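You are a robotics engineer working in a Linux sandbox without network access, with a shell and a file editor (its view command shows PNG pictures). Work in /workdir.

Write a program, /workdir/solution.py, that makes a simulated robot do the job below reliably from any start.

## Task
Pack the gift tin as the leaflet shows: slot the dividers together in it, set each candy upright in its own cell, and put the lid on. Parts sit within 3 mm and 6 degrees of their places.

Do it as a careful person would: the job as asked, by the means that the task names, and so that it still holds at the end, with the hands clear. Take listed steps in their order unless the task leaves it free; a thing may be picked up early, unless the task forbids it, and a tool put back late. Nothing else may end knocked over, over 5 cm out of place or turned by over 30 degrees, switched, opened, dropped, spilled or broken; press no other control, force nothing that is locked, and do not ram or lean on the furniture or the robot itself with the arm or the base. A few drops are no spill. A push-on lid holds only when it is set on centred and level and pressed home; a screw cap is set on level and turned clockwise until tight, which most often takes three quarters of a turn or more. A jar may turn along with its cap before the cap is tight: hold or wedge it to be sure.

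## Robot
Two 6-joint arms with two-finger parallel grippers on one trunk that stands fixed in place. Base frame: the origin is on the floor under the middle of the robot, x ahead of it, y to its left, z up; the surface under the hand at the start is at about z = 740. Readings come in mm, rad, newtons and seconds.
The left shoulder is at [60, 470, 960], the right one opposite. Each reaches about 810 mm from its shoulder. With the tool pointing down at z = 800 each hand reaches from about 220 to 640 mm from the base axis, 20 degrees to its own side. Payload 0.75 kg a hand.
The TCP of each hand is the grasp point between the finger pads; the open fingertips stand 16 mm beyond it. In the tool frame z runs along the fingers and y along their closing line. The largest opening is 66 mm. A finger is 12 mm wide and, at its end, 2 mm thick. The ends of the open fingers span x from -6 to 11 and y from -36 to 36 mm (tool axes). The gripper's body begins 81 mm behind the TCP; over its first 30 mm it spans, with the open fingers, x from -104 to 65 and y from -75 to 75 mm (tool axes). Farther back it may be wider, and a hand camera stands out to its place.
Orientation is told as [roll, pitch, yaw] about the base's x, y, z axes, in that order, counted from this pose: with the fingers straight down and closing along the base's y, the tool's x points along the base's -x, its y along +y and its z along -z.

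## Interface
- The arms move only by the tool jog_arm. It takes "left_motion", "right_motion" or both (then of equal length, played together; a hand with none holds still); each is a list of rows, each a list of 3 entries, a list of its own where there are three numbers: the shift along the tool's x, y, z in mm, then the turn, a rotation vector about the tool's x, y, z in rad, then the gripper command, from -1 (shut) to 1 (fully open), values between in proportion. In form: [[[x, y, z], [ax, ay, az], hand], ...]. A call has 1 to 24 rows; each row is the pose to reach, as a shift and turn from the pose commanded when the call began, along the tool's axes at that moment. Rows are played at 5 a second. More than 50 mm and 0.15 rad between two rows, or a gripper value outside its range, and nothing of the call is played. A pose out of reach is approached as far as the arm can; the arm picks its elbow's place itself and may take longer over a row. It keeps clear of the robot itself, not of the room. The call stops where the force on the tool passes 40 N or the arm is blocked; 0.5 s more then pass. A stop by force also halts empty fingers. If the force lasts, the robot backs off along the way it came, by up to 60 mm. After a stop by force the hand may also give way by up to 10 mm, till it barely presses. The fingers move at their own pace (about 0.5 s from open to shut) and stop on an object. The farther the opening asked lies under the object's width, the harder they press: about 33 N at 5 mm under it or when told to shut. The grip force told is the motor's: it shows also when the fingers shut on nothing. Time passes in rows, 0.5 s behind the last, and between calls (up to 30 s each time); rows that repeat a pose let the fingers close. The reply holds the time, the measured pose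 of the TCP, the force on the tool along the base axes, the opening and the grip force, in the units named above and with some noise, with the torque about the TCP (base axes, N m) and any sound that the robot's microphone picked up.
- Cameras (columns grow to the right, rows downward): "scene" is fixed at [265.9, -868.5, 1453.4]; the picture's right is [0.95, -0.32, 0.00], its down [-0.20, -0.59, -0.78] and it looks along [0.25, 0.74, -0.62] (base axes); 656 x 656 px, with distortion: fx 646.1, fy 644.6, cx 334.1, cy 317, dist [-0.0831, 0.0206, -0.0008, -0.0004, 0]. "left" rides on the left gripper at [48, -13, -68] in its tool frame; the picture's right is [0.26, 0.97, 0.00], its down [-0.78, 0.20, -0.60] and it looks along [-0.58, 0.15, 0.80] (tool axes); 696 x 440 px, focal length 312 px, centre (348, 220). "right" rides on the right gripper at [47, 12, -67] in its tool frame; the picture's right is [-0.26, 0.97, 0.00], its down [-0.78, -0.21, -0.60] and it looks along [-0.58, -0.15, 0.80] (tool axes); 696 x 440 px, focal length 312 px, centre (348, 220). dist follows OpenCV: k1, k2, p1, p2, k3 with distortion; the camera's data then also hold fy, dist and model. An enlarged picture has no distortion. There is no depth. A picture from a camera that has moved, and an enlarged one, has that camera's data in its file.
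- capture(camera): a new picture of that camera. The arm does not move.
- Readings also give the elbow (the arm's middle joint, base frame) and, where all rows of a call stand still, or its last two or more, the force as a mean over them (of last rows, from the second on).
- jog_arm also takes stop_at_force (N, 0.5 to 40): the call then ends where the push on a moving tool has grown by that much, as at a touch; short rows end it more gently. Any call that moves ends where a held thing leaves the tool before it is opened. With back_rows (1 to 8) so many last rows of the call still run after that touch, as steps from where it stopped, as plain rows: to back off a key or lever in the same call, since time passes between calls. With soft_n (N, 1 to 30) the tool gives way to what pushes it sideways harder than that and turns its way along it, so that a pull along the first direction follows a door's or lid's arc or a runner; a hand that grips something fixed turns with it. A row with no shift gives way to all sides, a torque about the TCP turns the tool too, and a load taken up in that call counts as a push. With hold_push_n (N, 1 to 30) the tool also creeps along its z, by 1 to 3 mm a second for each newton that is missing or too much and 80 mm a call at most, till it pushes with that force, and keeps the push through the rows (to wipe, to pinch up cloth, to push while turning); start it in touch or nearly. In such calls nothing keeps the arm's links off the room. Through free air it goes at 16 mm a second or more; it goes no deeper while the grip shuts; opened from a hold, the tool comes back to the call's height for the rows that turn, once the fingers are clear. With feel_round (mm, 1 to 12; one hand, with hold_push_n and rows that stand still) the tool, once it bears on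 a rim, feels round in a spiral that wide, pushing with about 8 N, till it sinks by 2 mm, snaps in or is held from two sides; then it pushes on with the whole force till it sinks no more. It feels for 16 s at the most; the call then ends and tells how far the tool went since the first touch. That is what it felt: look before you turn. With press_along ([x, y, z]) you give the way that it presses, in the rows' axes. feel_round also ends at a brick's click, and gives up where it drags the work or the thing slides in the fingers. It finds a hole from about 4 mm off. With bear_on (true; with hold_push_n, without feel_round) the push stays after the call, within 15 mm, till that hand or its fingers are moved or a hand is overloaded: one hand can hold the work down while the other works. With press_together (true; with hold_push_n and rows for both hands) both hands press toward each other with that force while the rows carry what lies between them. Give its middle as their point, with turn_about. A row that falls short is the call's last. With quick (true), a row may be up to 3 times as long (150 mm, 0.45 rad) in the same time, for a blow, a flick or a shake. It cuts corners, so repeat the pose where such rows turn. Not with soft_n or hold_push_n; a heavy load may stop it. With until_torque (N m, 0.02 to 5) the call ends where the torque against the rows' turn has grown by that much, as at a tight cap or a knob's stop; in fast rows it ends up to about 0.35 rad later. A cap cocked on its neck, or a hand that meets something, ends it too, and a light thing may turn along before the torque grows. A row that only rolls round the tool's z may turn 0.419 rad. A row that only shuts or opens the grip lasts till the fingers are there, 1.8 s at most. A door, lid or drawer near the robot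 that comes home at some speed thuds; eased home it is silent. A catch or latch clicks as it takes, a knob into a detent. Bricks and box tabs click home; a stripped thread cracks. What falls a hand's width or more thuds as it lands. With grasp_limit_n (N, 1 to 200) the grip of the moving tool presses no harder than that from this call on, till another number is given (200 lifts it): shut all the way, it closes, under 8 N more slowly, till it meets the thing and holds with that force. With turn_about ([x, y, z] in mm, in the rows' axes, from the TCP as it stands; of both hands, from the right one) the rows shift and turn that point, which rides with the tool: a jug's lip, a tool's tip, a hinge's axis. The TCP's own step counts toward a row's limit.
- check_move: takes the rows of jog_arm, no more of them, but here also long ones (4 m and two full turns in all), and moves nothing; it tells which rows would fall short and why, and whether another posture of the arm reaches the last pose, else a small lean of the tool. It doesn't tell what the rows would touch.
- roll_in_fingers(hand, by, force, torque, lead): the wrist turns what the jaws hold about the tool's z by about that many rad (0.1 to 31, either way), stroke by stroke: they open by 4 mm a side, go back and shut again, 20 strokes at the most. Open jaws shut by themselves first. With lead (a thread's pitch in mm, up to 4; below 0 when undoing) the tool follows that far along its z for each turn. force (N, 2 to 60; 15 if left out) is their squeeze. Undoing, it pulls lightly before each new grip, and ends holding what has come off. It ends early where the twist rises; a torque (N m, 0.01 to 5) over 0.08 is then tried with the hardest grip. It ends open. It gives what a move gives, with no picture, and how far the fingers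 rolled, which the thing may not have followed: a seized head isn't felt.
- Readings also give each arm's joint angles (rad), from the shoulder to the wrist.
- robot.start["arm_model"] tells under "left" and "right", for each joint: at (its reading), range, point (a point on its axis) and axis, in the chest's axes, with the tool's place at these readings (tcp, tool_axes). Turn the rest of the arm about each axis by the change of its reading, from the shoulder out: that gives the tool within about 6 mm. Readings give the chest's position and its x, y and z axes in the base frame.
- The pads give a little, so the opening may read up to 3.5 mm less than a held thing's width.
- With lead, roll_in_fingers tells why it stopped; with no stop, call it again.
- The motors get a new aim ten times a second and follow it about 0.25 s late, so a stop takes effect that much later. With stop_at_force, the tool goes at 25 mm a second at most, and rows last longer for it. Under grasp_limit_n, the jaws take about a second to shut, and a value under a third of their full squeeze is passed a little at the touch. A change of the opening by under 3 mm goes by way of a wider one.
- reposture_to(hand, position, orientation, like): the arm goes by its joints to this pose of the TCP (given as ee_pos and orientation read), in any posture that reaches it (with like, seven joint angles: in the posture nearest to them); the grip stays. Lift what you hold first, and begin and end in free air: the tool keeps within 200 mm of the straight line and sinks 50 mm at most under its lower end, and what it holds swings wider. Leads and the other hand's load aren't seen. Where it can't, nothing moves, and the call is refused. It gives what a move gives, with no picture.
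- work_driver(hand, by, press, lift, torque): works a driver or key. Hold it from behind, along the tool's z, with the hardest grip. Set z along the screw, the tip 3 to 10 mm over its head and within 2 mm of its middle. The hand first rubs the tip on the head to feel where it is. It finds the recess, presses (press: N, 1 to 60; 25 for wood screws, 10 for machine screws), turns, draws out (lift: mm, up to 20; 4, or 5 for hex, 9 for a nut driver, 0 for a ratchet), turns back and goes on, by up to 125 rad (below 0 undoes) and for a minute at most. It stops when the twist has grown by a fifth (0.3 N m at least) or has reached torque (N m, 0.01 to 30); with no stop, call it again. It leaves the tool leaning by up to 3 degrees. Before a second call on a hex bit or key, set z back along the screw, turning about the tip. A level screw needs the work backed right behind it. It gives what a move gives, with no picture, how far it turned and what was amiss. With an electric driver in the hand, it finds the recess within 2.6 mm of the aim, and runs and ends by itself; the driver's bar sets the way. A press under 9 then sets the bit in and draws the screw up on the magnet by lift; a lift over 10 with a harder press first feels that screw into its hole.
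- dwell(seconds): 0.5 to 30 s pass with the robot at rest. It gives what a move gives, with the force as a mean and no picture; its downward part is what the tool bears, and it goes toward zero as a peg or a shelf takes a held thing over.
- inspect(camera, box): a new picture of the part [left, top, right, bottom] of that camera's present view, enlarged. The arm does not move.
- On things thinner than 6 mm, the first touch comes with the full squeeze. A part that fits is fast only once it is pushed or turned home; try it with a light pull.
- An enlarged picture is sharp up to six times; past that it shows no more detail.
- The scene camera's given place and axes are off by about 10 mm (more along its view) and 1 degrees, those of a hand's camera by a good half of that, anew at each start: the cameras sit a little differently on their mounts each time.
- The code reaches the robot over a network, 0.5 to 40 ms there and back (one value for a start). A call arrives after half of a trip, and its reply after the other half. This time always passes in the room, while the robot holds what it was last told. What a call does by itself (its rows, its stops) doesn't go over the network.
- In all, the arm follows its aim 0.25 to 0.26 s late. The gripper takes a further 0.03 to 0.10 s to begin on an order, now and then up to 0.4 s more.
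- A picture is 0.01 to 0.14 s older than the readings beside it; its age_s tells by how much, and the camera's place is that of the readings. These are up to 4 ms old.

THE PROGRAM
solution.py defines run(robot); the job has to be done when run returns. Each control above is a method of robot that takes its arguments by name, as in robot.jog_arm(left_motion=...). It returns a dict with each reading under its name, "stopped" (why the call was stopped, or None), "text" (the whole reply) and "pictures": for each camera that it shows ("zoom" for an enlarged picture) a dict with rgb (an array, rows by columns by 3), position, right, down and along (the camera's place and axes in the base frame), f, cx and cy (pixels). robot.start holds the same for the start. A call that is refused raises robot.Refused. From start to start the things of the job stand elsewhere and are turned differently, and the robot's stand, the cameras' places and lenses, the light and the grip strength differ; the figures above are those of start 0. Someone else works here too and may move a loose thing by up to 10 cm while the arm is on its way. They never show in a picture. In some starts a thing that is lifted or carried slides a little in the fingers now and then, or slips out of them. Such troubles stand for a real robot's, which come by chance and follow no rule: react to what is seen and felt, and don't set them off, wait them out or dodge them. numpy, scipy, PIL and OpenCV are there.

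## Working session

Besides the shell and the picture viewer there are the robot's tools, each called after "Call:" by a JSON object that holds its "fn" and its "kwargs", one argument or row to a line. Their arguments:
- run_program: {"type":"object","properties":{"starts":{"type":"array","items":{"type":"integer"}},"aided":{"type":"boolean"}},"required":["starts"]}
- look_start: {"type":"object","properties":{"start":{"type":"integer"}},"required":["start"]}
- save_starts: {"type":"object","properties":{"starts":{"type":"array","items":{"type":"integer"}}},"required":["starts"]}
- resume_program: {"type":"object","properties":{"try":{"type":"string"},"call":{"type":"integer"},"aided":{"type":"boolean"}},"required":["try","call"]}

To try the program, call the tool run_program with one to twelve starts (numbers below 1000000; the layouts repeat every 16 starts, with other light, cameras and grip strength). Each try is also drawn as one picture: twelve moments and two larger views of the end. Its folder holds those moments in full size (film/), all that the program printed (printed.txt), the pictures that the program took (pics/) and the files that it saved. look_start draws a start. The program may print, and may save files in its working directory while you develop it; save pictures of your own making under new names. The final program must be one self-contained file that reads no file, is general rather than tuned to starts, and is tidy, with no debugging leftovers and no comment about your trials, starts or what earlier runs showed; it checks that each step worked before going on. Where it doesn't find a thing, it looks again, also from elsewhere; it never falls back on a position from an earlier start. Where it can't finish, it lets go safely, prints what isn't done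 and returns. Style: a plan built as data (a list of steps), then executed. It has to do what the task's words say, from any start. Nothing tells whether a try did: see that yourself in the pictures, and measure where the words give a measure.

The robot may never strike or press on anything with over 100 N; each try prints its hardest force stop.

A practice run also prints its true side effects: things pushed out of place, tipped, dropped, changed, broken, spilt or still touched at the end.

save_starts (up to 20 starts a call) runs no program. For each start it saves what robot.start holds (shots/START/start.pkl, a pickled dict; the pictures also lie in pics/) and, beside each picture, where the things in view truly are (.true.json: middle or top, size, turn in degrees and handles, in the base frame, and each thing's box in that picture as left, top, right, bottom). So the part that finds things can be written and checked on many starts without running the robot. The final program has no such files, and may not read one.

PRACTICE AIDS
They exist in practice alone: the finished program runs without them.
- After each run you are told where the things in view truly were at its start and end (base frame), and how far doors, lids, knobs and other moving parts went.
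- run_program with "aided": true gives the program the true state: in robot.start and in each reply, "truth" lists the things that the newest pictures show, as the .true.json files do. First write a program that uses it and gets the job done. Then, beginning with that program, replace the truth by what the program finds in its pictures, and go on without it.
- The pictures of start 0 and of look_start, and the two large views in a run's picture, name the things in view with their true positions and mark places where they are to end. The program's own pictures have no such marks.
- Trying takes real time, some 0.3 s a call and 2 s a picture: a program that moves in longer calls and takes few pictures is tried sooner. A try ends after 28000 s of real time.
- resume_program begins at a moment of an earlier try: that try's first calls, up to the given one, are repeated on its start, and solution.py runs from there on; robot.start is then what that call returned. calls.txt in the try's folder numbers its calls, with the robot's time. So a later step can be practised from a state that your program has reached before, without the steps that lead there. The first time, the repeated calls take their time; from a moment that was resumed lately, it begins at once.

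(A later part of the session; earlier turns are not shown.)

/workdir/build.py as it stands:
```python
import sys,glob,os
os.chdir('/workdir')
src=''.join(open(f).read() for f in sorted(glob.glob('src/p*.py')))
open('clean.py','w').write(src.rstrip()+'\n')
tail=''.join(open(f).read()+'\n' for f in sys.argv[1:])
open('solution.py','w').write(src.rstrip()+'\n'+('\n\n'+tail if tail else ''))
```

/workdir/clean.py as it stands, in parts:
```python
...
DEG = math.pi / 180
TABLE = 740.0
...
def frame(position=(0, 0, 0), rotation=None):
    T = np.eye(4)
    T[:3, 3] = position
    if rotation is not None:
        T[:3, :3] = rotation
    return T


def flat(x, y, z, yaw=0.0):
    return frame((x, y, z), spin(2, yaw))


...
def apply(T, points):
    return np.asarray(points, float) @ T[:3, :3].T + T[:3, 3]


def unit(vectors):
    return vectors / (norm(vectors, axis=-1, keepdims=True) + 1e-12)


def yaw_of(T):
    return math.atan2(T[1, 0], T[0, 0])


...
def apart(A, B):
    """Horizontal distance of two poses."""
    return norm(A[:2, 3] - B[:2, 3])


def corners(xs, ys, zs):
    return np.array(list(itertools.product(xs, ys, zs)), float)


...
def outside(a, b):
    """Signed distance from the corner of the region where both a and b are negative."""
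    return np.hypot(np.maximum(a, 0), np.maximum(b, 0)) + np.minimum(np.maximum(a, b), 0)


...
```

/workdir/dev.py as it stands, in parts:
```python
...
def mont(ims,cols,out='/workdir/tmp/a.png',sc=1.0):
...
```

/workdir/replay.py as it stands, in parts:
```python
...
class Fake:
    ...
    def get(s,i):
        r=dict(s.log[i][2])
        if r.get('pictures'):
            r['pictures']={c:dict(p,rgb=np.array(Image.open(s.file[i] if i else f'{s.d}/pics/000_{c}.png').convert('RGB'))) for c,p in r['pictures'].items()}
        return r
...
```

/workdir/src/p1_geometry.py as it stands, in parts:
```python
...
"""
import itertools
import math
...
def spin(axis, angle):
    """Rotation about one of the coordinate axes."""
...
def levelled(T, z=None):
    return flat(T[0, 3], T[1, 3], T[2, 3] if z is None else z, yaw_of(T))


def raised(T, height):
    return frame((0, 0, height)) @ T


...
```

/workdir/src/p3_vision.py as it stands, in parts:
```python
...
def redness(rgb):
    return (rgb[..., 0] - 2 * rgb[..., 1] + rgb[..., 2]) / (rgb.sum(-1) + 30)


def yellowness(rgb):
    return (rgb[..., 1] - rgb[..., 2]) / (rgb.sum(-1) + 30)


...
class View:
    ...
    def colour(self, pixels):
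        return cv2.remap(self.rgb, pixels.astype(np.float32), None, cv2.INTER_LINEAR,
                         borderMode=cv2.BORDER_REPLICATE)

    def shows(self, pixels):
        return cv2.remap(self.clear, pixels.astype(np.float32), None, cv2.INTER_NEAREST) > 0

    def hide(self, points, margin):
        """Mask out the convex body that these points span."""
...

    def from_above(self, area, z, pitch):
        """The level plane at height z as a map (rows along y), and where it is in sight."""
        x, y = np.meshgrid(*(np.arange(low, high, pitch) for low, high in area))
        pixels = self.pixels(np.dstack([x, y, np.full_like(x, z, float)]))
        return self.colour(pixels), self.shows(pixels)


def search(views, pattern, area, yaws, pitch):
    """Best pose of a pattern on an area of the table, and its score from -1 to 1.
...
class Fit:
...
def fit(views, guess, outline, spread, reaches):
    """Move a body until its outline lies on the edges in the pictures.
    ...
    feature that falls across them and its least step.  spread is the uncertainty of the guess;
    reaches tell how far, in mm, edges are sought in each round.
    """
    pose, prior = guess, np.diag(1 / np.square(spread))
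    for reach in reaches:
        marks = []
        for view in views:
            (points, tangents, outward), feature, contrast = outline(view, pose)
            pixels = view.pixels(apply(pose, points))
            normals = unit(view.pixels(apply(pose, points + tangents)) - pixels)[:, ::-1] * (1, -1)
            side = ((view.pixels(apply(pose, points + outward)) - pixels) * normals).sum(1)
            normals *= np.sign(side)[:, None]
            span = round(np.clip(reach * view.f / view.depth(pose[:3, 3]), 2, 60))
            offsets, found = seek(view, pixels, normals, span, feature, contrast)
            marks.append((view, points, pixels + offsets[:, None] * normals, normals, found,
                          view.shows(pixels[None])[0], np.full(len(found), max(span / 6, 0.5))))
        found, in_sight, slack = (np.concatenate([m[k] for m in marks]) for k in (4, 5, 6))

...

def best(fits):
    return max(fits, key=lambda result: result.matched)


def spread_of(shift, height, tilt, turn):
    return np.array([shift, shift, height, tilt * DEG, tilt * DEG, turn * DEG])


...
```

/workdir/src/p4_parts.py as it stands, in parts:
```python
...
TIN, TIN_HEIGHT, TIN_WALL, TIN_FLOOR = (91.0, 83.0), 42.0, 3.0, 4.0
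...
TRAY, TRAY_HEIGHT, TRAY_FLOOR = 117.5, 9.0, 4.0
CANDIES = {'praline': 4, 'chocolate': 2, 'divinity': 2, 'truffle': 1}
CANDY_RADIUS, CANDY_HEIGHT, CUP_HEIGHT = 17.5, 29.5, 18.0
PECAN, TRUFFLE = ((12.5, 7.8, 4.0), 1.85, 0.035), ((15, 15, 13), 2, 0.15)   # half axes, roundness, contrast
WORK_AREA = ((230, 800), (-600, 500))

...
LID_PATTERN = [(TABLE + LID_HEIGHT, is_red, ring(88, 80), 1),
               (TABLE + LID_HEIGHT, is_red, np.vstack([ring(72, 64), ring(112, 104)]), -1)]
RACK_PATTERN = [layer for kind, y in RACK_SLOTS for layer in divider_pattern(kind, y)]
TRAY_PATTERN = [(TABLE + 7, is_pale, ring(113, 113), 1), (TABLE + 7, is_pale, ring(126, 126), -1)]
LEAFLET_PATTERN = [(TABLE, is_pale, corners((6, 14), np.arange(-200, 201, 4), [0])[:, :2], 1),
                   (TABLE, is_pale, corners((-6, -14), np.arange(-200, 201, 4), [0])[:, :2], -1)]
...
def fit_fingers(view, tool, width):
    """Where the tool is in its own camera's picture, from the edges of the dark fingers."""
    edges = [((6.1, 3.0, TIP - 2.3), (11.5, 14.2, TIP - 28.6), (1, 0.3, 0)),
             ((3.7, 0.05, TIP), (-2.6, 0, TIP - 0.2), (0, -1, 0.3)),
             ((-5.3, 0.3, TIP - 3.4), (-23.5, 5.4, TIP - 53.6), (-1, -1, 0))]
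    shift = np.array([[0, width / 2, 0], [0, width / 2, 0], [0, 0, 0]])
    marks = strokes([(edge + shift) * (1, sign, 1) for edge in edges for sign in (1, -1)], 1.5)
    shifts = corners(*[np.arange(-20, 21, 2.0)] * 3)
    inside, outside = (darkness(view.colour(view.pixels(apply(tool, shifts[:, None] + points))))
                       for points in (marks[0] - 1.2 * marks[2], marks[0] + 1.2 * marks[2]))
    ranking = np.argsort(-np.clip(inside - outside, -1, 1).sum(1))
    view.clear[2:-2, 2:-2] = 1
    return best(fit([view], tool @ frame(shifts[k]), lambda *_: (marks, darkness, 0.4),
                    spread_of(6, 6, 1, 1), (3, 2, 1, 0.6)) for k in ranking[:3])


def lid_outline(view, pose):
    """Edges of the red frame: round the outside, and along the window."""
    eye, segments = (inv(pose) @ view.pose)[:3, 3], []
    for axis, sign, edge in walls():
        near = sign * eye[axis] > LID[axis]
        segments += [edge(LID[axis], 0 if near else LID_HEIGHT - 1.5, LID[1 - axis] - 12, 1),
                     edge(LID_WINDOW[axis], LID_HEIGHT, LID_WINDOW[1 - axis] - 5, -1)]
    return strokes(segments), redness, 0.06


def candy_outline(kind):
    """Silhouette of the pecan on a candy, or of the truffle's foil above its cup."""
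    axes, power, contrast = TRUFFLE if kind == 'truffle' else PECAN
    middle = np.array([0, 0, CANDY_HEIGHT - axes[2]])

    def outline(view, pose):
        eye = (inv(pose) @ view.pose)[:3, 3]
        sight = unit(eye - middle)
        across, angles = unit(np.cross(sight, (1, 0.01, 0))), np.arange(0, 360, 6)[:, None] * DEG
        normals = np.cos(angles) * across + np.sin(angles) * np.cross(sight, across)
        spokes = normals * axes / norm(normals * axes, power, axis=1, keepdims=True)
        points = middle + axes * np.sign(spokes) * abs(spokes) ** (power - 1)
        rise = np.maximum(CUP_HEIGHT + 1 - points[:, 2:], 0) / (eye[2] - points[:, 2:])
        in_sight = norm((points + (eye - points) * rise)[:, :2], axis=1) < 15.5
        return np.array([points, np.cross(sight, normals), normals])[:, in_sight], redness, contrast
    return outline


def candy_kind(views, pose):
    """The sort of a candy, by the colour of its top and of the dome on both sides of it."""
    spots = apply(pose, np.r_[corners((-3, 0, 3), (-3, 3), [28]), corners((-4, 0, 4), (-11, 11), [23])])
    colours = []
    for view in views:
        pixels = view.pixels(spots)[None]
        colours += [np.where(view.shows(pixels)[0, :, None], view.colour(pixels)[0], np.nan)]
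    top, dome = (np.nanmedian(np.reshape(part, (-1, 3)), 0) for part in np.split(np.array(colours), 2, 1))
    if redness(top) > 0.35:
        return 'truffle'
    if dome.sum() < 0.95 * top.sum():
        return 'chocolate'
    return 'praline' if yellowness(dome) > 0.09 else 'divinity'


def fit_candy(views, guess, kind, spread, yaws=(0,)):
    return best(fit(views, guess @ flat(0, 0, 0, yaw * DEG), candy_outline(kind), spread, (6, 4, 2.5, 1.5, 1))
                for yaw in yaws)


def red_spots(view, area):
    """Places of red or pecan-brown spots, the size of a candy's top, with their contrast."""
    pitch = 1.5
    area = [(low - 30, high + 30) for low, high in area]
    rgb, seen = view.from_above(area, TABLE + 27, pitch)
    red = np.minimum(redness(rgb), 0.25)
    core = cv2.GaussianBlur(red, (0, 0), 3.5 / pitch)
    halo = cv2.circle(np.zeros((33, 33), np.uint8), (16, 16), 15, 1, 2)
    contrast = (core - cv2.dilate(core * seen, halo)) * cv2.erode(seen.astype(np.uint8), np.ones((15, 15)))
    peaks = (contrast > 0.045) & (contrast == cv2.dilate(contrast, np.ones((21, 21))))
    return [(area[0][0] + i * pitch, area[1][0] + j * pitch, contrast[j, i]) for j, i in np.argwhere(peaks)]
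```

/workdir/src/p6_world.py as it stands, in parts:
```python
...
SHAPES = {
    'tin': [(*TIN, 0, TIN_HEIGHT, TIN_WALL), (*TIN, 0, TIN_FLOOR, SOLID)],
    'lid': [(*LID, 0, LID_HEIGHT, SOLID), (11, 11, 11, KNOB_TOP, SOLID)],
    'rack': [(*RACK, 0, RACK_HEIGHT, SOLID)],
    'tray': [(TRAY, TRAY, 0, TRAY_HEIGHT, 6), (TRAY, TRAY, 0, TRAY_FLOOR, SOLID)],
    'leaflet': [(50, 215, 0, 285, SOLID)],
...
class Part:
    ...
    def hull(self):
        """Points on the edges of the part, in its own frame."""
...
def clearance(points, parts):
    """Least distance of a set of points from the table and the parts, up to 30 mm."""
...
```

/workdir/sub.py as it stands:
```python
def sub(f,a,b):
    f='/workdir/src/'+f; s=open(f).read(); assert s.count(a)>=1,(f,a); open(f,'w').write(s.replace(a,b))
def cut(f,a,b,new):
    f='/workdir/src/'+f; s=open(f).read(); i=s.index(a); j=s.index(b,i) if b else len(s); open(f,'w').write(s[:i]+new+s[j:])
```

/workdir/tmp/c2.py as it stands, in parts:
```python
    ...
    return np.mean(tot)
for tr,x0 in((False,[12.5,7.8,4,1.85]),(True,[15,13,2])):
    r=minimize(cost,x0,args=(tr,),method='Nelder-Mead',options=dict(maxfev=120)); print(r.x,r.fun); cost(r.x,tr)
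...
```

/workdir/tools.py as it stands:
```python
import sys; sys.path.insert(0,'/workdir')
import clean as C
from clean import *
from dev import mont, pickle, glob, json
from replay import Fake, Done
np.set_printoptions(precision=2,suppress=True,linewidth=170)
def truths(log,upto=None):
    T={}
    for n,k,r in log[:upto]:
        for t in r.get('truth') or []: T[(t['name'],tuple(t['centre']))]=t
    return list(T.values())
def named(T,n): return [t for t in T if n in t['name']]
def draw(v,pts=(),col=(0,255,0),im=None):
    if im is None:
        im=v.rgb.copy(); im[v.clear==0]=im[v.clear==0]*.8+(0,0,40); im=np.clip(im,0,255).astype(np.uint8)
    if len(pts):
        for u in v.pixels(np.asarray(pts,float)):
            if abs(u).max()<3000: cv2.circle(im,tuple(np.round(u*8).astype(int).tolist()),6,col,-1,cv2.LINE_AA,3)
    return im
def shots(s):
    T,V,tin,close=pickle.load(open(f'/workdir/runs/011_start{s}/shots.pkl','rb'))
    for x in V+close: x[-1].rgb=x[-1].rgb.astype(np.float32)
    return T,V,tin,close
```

View /workdir/tmp/a.png

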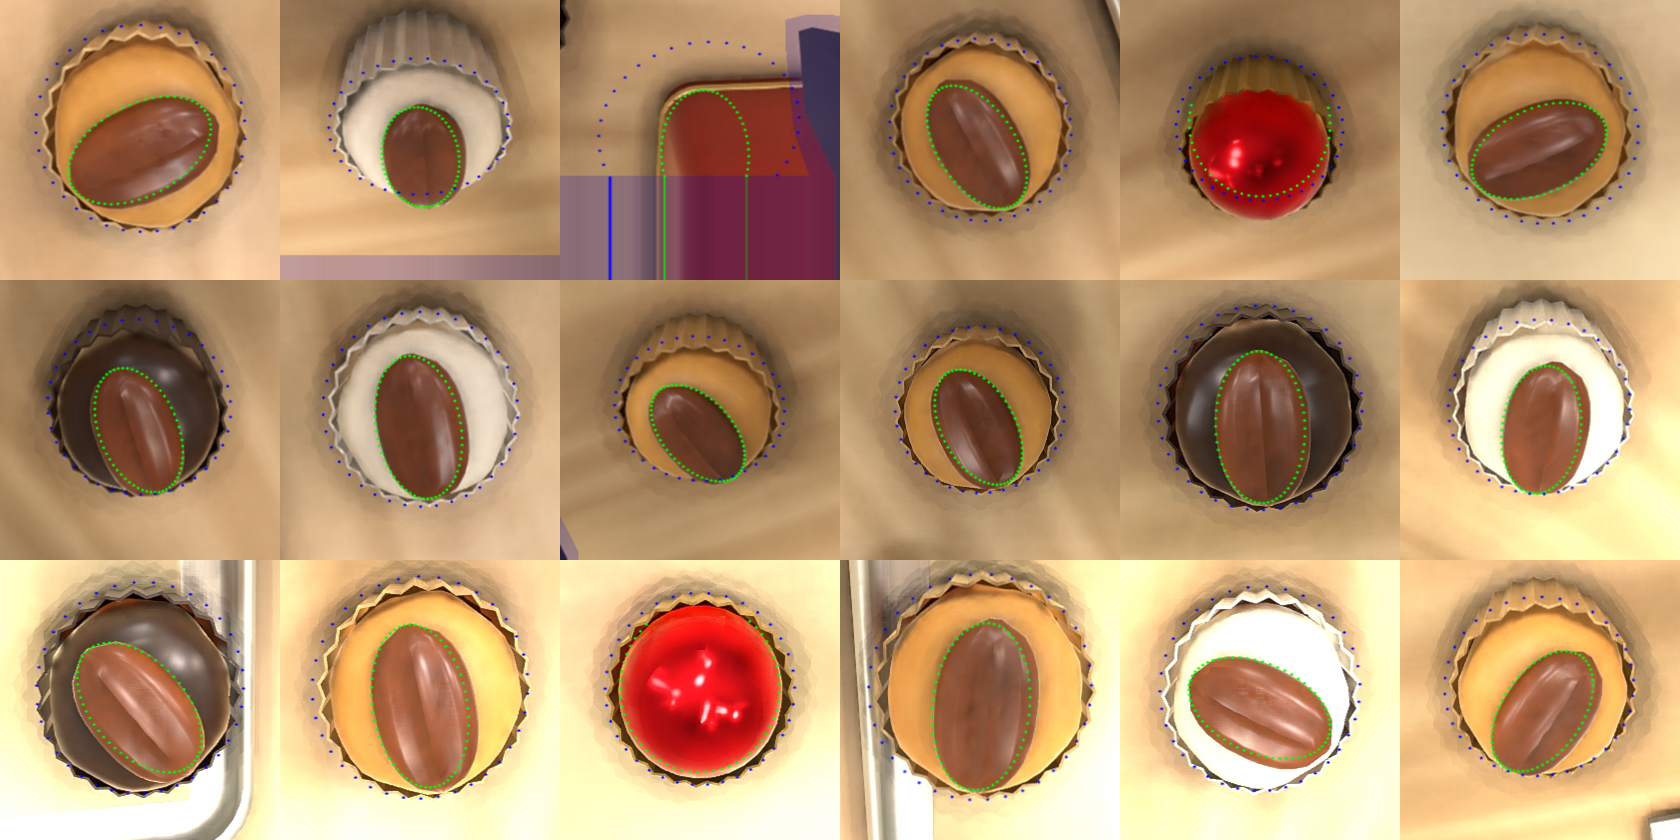

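```bash
cd /workdir && python - <<'E'
from sub import *
sub('p4_parts.py',"        in_sight = norm((points + (eye - points) * rise)[:, :2], axis=1) < 15.5\n","        in_sight = (rise[:, 0] == 0) | (norm((points + (eye - points) * rise)[:, :2], axis=1) < 15.5)\n")
sub('p3_vision.py',"""            pixels = view.pixels(apply(pose, points))
            normals = unit(""","""            if len(points) == 0:
                return Fit(pose, np.zeros((6, 6)), 0, 0)
            pixels = view.pixels(apply(pose, points))
            normals = unit(""")
E
python build.py; sed -i 's/(True,\[15,13,2\])/(True,[15.2,14,2])/' tmp/c2.py; python tmp/c2.py
```

```text
[12.66  7.76  4.08  1.84] 0.19415613417596456
[16.68 13.38  1.88] 0.3575832086927713
('p', np.float64(0.92), np.float64(-1.4)) ('d', np.float64(0.93), np.float64(-1.7)) ('c', np.float64(0.92), np.float64(-1.7)) ('p', np.float64(0.97), np.float64(-1.1)) ('t', np.float64(0.14), np.float64(-0.1)) ('p', np.float64(0.88), np.float64(-0.4)) ('c', np.float64(0.07), np.float64(-0.0)) ('d', np.float64(1.0), np.float64(-1.6)) ('p', np.float64(0.52), np.float64(-4.1)) ('p', np.float64(0.88), np.float64(-0.2)) ('d', np.float64(0.95), np.float64(0.4)) ('c', np.float64(0.92), np.float64(0.2)) ('p', np.float64(0.98), np.float64(0.5)) ('t', np.float64(0.53), np.float64(0.1)) ('p', np.float64(0.88), np.float64(1.0)) ('c', np.float64(0.75), np.float64(1.8)) ('d', np.float64(0.93), np.float64(0.7)) ('p', np.float64(0.88), np.float64(0.6)) ('p', np.float64(0.93), np.float64(-0.2)) ('c', np.float64(0.83), np.float64(0.4)) ('d', np.float64(0.78), np.float64(-2.7)) ('c', np.float64(0.92), np.float64(0.1)) ('p', np.float64(0.15), np.float64(0.7)) ('t', np.float64(0.77), np.float64(0.3)) ('p', np.float64(0.95), np.float64(0.2)) ('d', np.float64(0.9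), np.float64(0.3)) ('p', np.float64(0.92), np.float64(-1.6)) ('c', np.float64(0.85), np.float64(-0.3)) ('t', np.float64(0.29), np.float64(0.2)) ('p', np.float64(0.87), np.float64(1.0)) ('d', np.float64(0.8), np.float64(-0.7)) ('p', np.float64(0.98), np.float64(1.3)) ('p', np.float64(0.68), np.float64(2.1)) ('c', np.float64(0.1), np.float64(0.2)) ('d', np.float64(0.85), np.float64(0.0)) ('p', np.float64(0.78), np.float64(0.9)) ('c', np.float64(0.23), np.float64(-0.8)) ('p', np.float64(0.93), np.float64(0.7)) ('p', np.float64(0.9), np.float64(0.9)) ('d', np.float64(0.88), np.float64(1.6)) ('p', np.float64(0.92), np.float64(1.5)) ('t', np.float64(0.09), np.float64(0.2)) ('p', np.float64(0.77), np.float64(-0.6)) ('c', np.float64(0.92), np.float64(0.4)) ('d', np.float64(0.95), np.float64(1.2)) ('d', np.float64(0.88), np.float64(-0.3)) ('p', np.float64(0.9), np.float64(-1.4)) ('c', np.float64(0.18), np.float64(1.2)) ('p', np.float64(1.0), np.float64(-0.7)) ('t', np.float64(0.69), np.float64(0.7)) ('p', np.float64(0.95), np.float64(-0.7)) ('c', np.float64(0.05), np.float64(-0.5)) ('d', np.float64(0.92), np.float64(-0.9)) ('p', np.float64(1.0), np.float64(-0.5))
```

View /workdir/tmp/a.png

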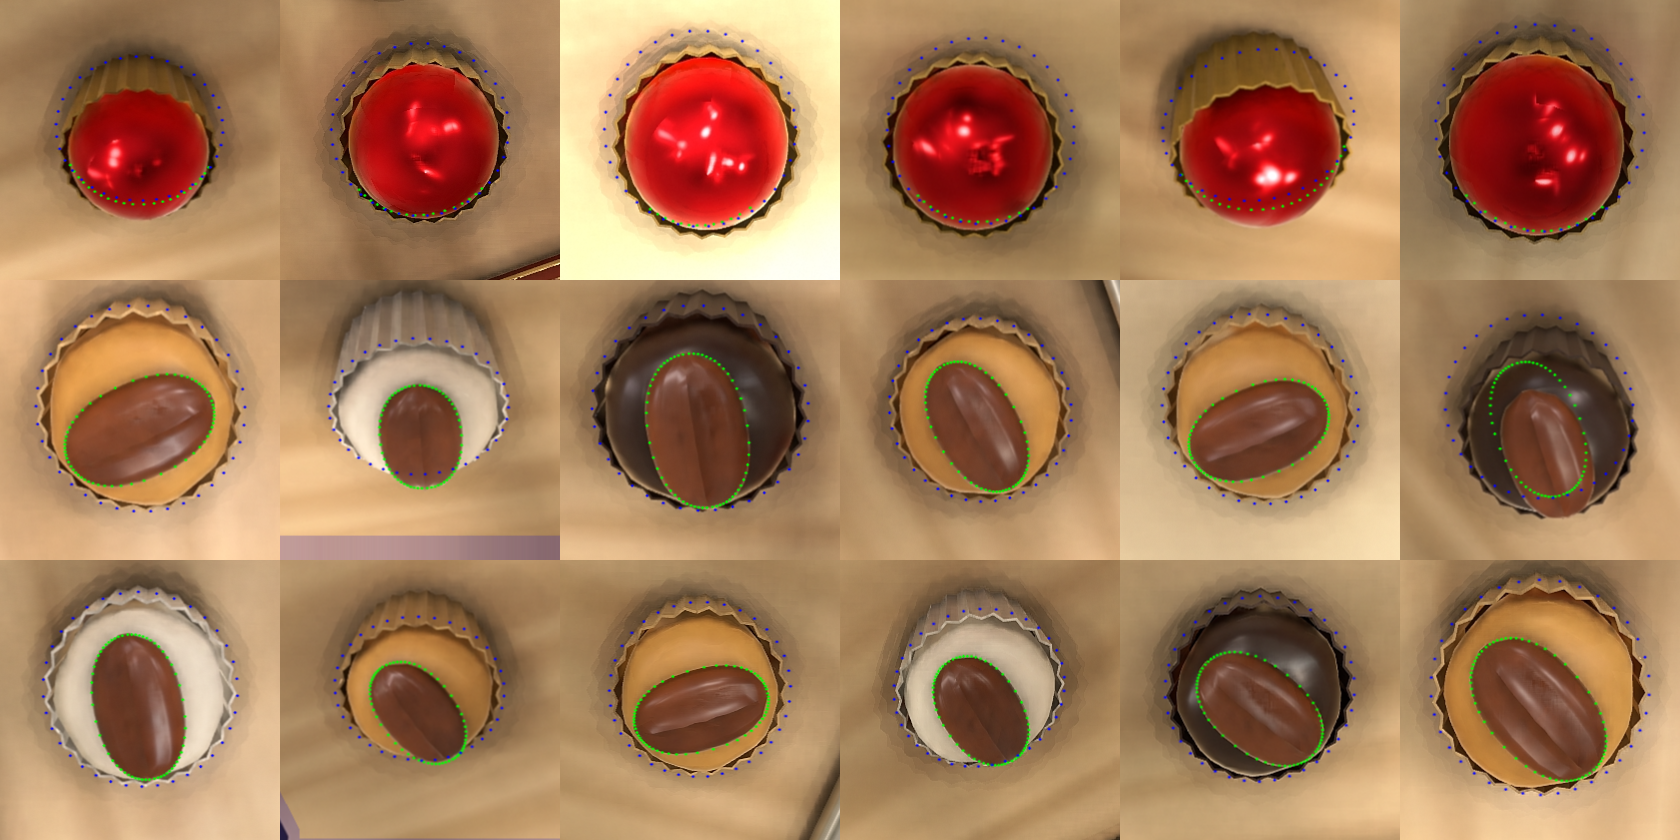

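```bash
cd /workdir && python - <<'E'
from sub import *
cut('p4_parts.py','def candy_outline','def candy_kind','''def candy_outline(kind):
    """Silhouette of the pecan on a candy, or of as much of the truffle as its cup shows."""
    axes, power = TRUFFLE if kind == 'truffle' else PECAN
    middle = np.array([0, 0, CANDY_HEIGHT - axes[2]])
    feature, contrast = {'truffle': (redness, 0.12), 'chocolate': (warmth, 0.03)}.get(kind, (redness, 0.035))

    def outline(view, pose):
        eye = (inv(pose) @ view.pose)[:3, 3]
        sight = unit(eye - middle)
        across, angles = unit(np.cross(sight, (1, 0.01, 0))), np.arange(0, 360, 6)[:, None] * DEG
        normals = np.cos(angles) * across + np.sin(angles) * np.cross(sight, across)
        spokes = normals * axes / norm(normals * axes, power, axis=1, keepdims=True)
        points = middle + axes * np.sign(spokes) * abs(spokes) ** (power - 1)
        at_rim = points + (eye - points) * (CUP_HEIGHT - points[:, 2:]) / (eye[2] - points[:, 2:])
        beyond = norm(at_rim[:, :2], axis=1) / CUP_MOUTH
        hidden = (points[:, 2] < CUP_HEIGHT) & (beyond > 1)
        at_rim[:, :2] /= beyond[:, None]
        points[hidden] = at_rim[hidden]
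        return np.array([points, np.cross(sight, normals), normals]), feature, contrast
    return outline


''')
cut('p4_parts.py','def fit_candy','def red_spots','''def fit_candy(views, guess, kind, reach, turn):
    """A candy that stands within reach mm and turn degrees of the guess."""
    steps, outline = np.arange(-reach, reach + 0.1, 1.5), candy_outline(kind)
    turns = [0] if kind == 'truffle' else np.arange(-turn, turn + 1, 15) * DEG
    rough = likeliest(views, [guess @ flat(0, 0, 0, yaw) for yaw in turns], corners(steps, steps, [0]), outline)
    return fit(views, rough[0], outline, spread_of(3, 0.1, 0.1, 15), (2.5, 1.5, 1))


''')
cut('p4_parts.py','PECAN, TRUFFLE =','WORK_AREA','''PECAN, TRUFFLE = ((12.7, 7.8, 4.1), 1.84), ((15.2, 15.2, 14.0), 2)     # half axes, roundness
''')
sub('p4_parts.py',"CANDY_RADIUS, CANDY_HEIGHT, CUP_HEIGHT = 17.5, 29.5, 18.0","CANDY_RADIUS, CANDY_HEIGHT, CUP_HEIGHT, CUP_MOUTH = 17.5, 29.5, 18.0, 16.0")
cut('p4_parts.py',"    shifts = corners(*[np.arange(-20","def lid_outline",'''    view.clear[2:-2, 2:-2] = 1

    def outline(*_):
        return marks, darkness, 0.4

    guesses = likeliest([view], [tool], corners(*[np.arange(-20, 21, 2.0)] * 3), outline, 3)
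    return best(fit([view], guess, outline, spread_of(6, 6, 1, 1), (3, 2, 1, 0.6)) for guess in guesses)


''')
sub('p3_vision.py','def best(fits)','''def likeliest(views, poses, shifts, outline, count=1):
    """Those of the shifted poses at which the outline best parts its inside from its outside."""
    scores = np.zeros((len(poses), len(shifts)))
    for (k, pose), view in itertools.product(enumerate(poses), views):
        (points, _, outward), feature, contrast = outline(view, pose)
        if len(points):
            inner, outer = (view.pixels(apply(pose, shifts[:, None] + points + side * outward))
                            for side in (-1.2, 1.2))
            step = feature(view.colour(inner)) - feature(view.colour(outer))
            scores[k] += (np.clip(step / contrast, -3, 3) * view.shows(inner) * view.shows(outer)).sum(1)
    ranking = np.argsort(-scores.ravel())[:count]
    return [poses[k // len(shifts)] @ frame(shifts[k % len(shifts)]) for k in ranking]


def best(fits)''')
sub('p3_vision.py','def yellowness','''def warmth(rgb):
    return (rgb[..., 0] - rgb[..., 1]) / (rgb.sum(-1) + 80)


def yellowness''')
E
python build.py; cat > tmp/c3.py <<'E'
import sys,time; sys.path.insert(0,'/workdir')
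from tools import *
KIND={'pecan praline':'praline','pecan chocolate':'chocolate','divinity candy':'divinity','foil truffle':'truffle'}
ims=[]
for s in (0,1,3,7,10,14):
    T,V,tin,close=shots(s); out=[]
    for i,(t,side,v) in enumerate(close):
        if v.f<400 or t['name'] not in KIND: continue
        k=KIND[t['name']]; g=flat(*t['centre'][:2],TABLE+(4 if t['centre'][2]>757 else 0),np.radians(t['yaw']))
        v=close[i-1][2]; r=fit_candy([v],g,k,18,90); r2=fit_candy([close[i-2][2]],g,k,18,90)
        y=lambda r:(np.degrees(yaw_of(inv(g)@r.pose))+90)%180-90
        out.append('%s%s %.2f %.2f %+.1f %+.1f d%.1f'%(k[0],candy_kind([v],r.pose)[0],r.share,r2.share,y(r),y(r2),apart(r.pose,r2.pose)))
        if k=='truffle' or min(r.share,r2.share)<.7:
            if k=='truffle': print(t['size'],t['centre'][2])
            im=draw(v,apply(r.pose,candy_outline(k)(v,r.pose)[0][0])); a=np.radians(np.arange(0,360,10))
            draw(v,apply(r.pose,np.c_[17.5*np.cos(a),17.5*np.sin(a),a*0+18]),(0,0,255),im)
            u=v.pixels(apply(r.pose,[[0,0,20]]))[0]; ims.append(cv2.getRectSubPix(im,(130,130),tuple(u.tolist())))
    print(s,' | '.join(out))
mont(ims[:18],6,sc=2)
E
python tmp/c3.py
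```

```text
[35.0, 35.0, 30.0] 755.0
0 pp 1.00 1.00 -1.8 -0.9 d1.0 | dd 0.97 0.97 -1.9 -1.9 d0.9 | cc 0.85 0.82 -3.7 -4.8 d3.9 | pp 0.85 0.97 -2.4 -0.6 d1.4 | tt 0.75 0.62 -1.7 +1.5 d3.7 | pp 0.68 1.00 +1.0 -0.8 d1.7 | cc 0.67 0.83 -4.4 -1.3 d5.4 | dd 0.85 1.00 +0.6 -0.8 d0.7 | pp 0.63 1.00 -5.4 -1.4 d2.2
[35.0, 35.0, 30.0] 755.0
1 pp 0.78 1.00 -0.4 +0.9 d1.0 | dd 1.00 1.00 +0.1 +0.1 d0.8 | cc 0.80 0.92 -1.8 -1.2 d1.4 | pp 0.97 1.00 +0.3 +0.3 d1.1 | tt 0.63 0.83 +1.0 +3.0 d2.4 | pp 1.00 1.00 +0.7 +0.8 d0.4 | cc 0.80 0.90 +0.4 +1.6 d0.2 | dd 1.00 1.00 +0.8 +0.6 d1.3 | pp 0.72 1.00 +1.7 -0.4 d1.9
[35.0, 35.0, 30.0] 759.0
3 pp 0.97 0.98 -1.1 -0.1 d0.7 | cc 0.82 0.90 -0.4 -2.0 d0.6 | dd 1.00 0.98 -0.4 +0.7 d1.9 | cc 0.75 0.83 -1.3 +0.3 d1.4 | pp 1.00 1.00 -0.3 -0.6 d1.6 | tt 0.83 0.83 -0.2 +0.8 d0.7 | pp 1.00 1.00 +0.3 +0.4 d0.5 | dd 1.00 1.00 -0.2 -0.1 d1.0 | pp 1.00 1.00 -1.0 -0.8 d1.7
[35.0, 35.0, 30.0] 755.0
7 cc 0.73 0.78 +0.4 +0.1 d2.6 | tt 0.68 0.73 +0.5 +0.1 d1.6 | pp 1.00 0.92 +0.3 +0.1 d4.4 | dd 0.60 0.57 +2.4 +2.9 d3.2 | pp 0.68 0.98 -1.2 -0.5 d2.2 | pp 1.00 1.00 +0.2 +0.1 d1.5 | cp 0.13 0.73 -72.4 +1.2 d34.0 | dd 0.65 0.62 -3.3 -2.5 d1.4 | pp 0.62 0.65 +1.5 +0.2 d5.0
[35.0, 35.0, 30.0] 755.0
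10 cc 0.90 0.83 +2.4 +1.1 d2.1 | pp 1.00 1.00 +1.0 +0.9 d1.7 | pp 0.93 0.95 +0.6 +0.5 d2.4 | dd 1.00 1.00 +1.3 +0.8 d1.4 | pp 1.00 1.00 +0.4 +1.3 d2.7 | tt 0.80 0.77 +3.0 -1.9 d0.6 | pp 1.00 1.00 +0.8 +0.5 d0.4 | cc 0.73 0.82 +3.4 +2.6 d2.2 | dd 1.00 0.97 +0.6 +1.0 d3.4
[35.0, 35.0, 30.0] 755.0
14 dd 0.93 0.97 -1.0 -1.5 d1.2 | pp 1.00 1.00 -2.4 -1.2 d1.3 | cc 0.72 0.90 +2.2 -4.9 d1.5 | pp 0.95 1.00 -0.0 -0.9 d1.1 | tt 0.57 0.70 +1.1 -0.1 d2.1 | pp 0.92 1.00 -0.2 -0.6 d0.7 | cd 0.83 0.77 -2.8 +3.0 d1.9 | dd 1.00 1.00 -0.8 -1.2 d0.6 | pp 0.90 1.00 +0.6 -0.6 d2.3
```

View /workdir/tmp/a.png

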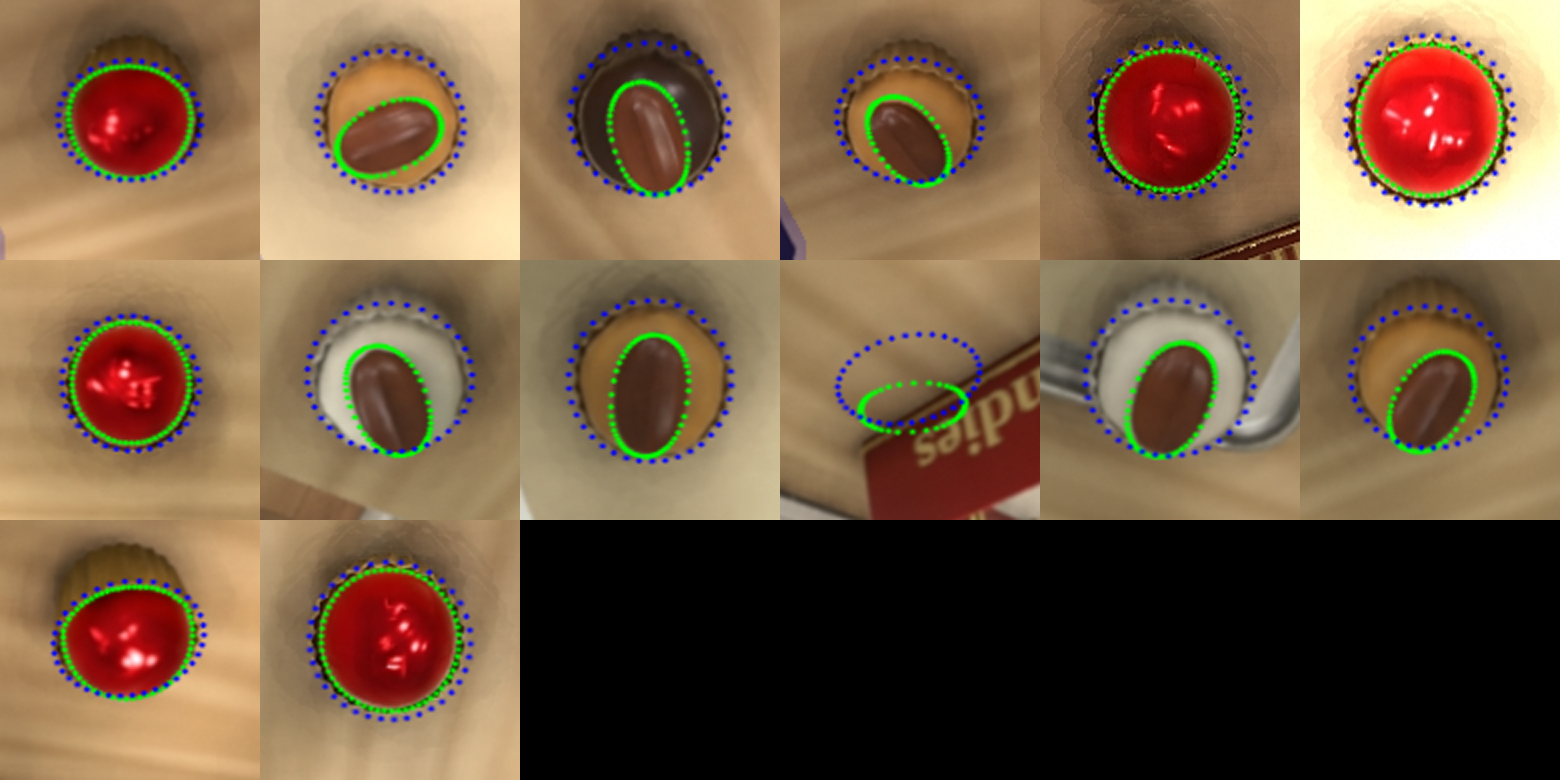

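```bash
cd /workdir && python - <<'E'
from sub import *
cut('p4_parts.py','def candy_kind','def fit_candy','''def candy_kind(view, pose):
    """The sort of a candy, by the colour of its top and of the dome on both sides of it."""
    top, dome = (view.pixels(apply(pose, spots))[None] for spots in
                 (corners((-6, -3, 0, 3, 6), (-3, 3), [28]), corners((-6, -3, 0, 3, 6), (-11, 11), [22])))
    hidden = ~view.shows(dome)[0]
    top, dome = np.median(view.colour(top)[0], 0), view.colour(dome)[0]
    if redness(top) > 0.33:
        return 'truffle'
    dome = dome if hidden.all() else dome[~hidden]
    dim, bright = np.percentile(dome.sum(1), (25, 75)) / top.sum()
    if dim < 0.85 and bright < 1.5:
        return 'chocolate'
    return 'praline' if np.median(yellowness(dome[dome.sum(1) >= np.median(dome.sum(1))])) > 0.1 else 'divinity'


''')
sub('p3_vision.py','''    def from_above(''','''    def without(self, parts):
        """The same view with these parts masked out."""
        view = copy.copy(self)
        view.clear = self.clear.copy()
        for part in parts:
            view.hide(apply(part.pose, part.hull()), margin=1.5 if part.packed else 6)
        return view

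    def from_above(''')
sub('p1_geometry.py','import itertools','import copy\nimport itertools')
open('src/p6_world.py','a').write('''def standing(pose, parts):
    """The pose at the height of what a candy there stands on."""
    for part in parts:
        floor = {'tray': TRAY_FLOOR, 'tin': TIN_FLOOR}.get(part.kind)
        if floor and (abs((inv(part.pose) @ pose)[:2, 3]) < SHAPES[part.kind][0][:2]).all():
            return levelled(pose, TABLE + floor)
    return levelled(pose, TABLE)


def find_candies(views, area, others):
    """The upright candies in an area, each measured in the nearest view that shows it well."""
    views = [view.without(p for p in others if p.kind in ('tin', 'lid', 'leaflet')) for view in views]
    spots = [(norm(view.pose[:3, 3] - (x, y, TABLE)), flat(x, y, TABLE), view)
             for view in views for x, y in red_spots(view, area)]
    found = []
    for distance, spot, view in sorted(spots, key=lambda entry: entry[0]):
        if distance > 480 or any(apart(spot, part.pose) < 31 for part in found):
            continue
        fits = {kind: fit_candy([view], standing(spot, others), kind, 6, 90)
                for kind in ('praline', 'chocolate', 'truffle')}
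        kind = candy_kind(view, best(fits.values()).pose)
        seen = fits.get(kind, fits['praline'])
        if seen.matched > 28 and clearance(raised(seen.pose, 25)[None, :3, 3], others) > 12:
            found.append(Part(kind, levelled(seen.pose)))
    return found


''')
sub('p4_parts.py',"area[1][0] + j * pitch, contrast[j, i])","area[1][0] + j * pitch)")
sub('p4_parts.py',"the size of a candy's top, with their contrast.","the size of a candy's top.")
E
python build.py; cat > tmp/c4.py <<'E'
import sys,time; sys.path.insert(0,'/workdir')
from tools import *
KIND={'pecan praline':'praline','pecan chocolate':'chocolate','divinity candy':'divinity','foil truffle':'truffle'}
for s in (0,1,3,7,10,14):
    T,V,tin,close=shots(s); V=[v for _,v in V]; t0=time.time()
    tin=Part('tin',tin); W=[v.without([tin]) for v in V]; parts=[tin]
    for n,pat,yaws,pitch,area in (('lid',LID_PATTERN,range(0,180,4),4,WORK_AREA),('rack',RACK_PATTERN,range(0,360,3),3,WORK_AREA),('tray',TRAY_PATTERN,range(0,90,3),4,WORK_AREA),('leaflet',LEAFLET_PATTERN,range(-20,21,2),4,((600,850),(-400,300)))):
        P,sc=search(W,pat,area,np.radians(yaws),pitch); 
        if n=='leaflet': print(P[:2,3],np.degrees(yaw_of(P)),named(T,'leaflet')); P=P@frame((0,0,0),spin(1,20*DEG))@frame((50,0,0))
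        parts.append(Part(n,P))
    t1=time.time(); F=find_candies(V,WORK_AREA,parts); out=[]
    c=[t for t in T if t['name'] in KIND]
    for p in F:
        t=min(c,key=lambda t:norm(p.pose[:2,3]-t['centre'][:2])); d=norm(p.pose[:2,3]-t['centre'][:2])
        out.append('%s%s %.0f %+.0f'%(p.kind[0],KIND[t['name']][0],d,(np.degrees(yaw_of(p.pose))-t['yaw']+90)%180-90)+(str(p.pose[:2,3]) if d>20 else ''))
    print(s,len(F),' | '.join(out),round(t1-t0,1),round(time.time()-t1,1))
E
python tmp/c4.py
```

```text
[ 720. -176.] 0.0 [{'name': 'leaflet', 'centre': [806.0, -150.0, 873.0], 'size': [420.0, 193.0, 265.0], 'yaw': -87.0, 'tilt': 0, 'foot_top_z': [740.0, 1005.0]}]
0 9 cc 12 -3 | pp 18 -4 | tt 11 -62 | cc 10 +1 | pp 11 -1 | dd 12 +2 | pp 7 -2 | pp 11 +1 | dd 8 -1 0.9 1.1
[ 732. -200.] 0.0 [{'name': 'leaflet', 'centre': [818.0, -211.0, 873.0], 'size': [420.0, 193.0, 265.0], 'yaw': -92.0, 'tilt': 0, 'foot_top_z': [740.0, 1005.0]}]
1 9 pp 5 +1 | tt 5 -86 | dd 5 -1 | dd 6 +0 | pp 5 +0 | cc 6 +3 | cc 4 +2 | pp 5 +1 | pp 4 +0 0.7 1.1
[ 720. -120.] 0.0 [{'name': 'leaflet', 'centre': [810.0, -118.0, 873.0], 'size': [420.0, 193.0, 265.0], 'yaw': -92.0, 'tilt': 0, 'foot_top_z': [740.0, 1005.0]}]
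3 9 pp 2 -0 | pp 3 +1 | pp 3 -0 | dd 1 -1 | cc 1 -6 | tt 1 +39 | cc 1 +2 | pp 0 -2 | dd 0 -3 0.7 1.1
[692.  56.] -4.0 [{'name': 'leaflet', 'centre': [785.0, 45.0, 873.0], 'size': [420.0, 193.0, 265.0], 'yaw': -91.0, 'tilt': 0, 'foot_top_z': [740.0, 1005.0]}]
7 9 cc 7 -6 | pp 10 -1 | dd 11 +9 | tt 9 -18 | dd 11 +7 | pp 12 +2 | pp 5 -1 | cc 12 +4 | pp 10 +7 0.7 1.0
[728. -28.] 0.0 [{'name': 'leaflet', 'centre': [819.0, -40.0, 873.0], 'size': [420.0, 193.0, 265.0], 'yaw': -90.0, 'tilt': 0, 'foot_top_z': [740.0, 1005.0]}]
10 9 pp 4 +1 | dd 12 +2 | dd 8 +2 | cc 4 -3 | pp 12 +0 | cc 9 -4 | pp 7 +2 | pp 8 +2 | tt 8 +79 0.7 1.1
[732. -80.] 0.0 [{'name': 'leaflet', 'centre': [818.0, -32.0, 873.0], 'size': [420.0, 193.0, 265.0], 'yaw': -91.0, 'tilt': 0, 'foot_top_z': [740.0, 1005.0]}]
14 9 pp 9 -1 | dd 9 -1 | tt 8 +30 | dd 9 -2 | pp 7 -1 | cc 12 -5 | pp 6 -0 | pp 7 -1 | cc 12 -8 0.7 1.2
```

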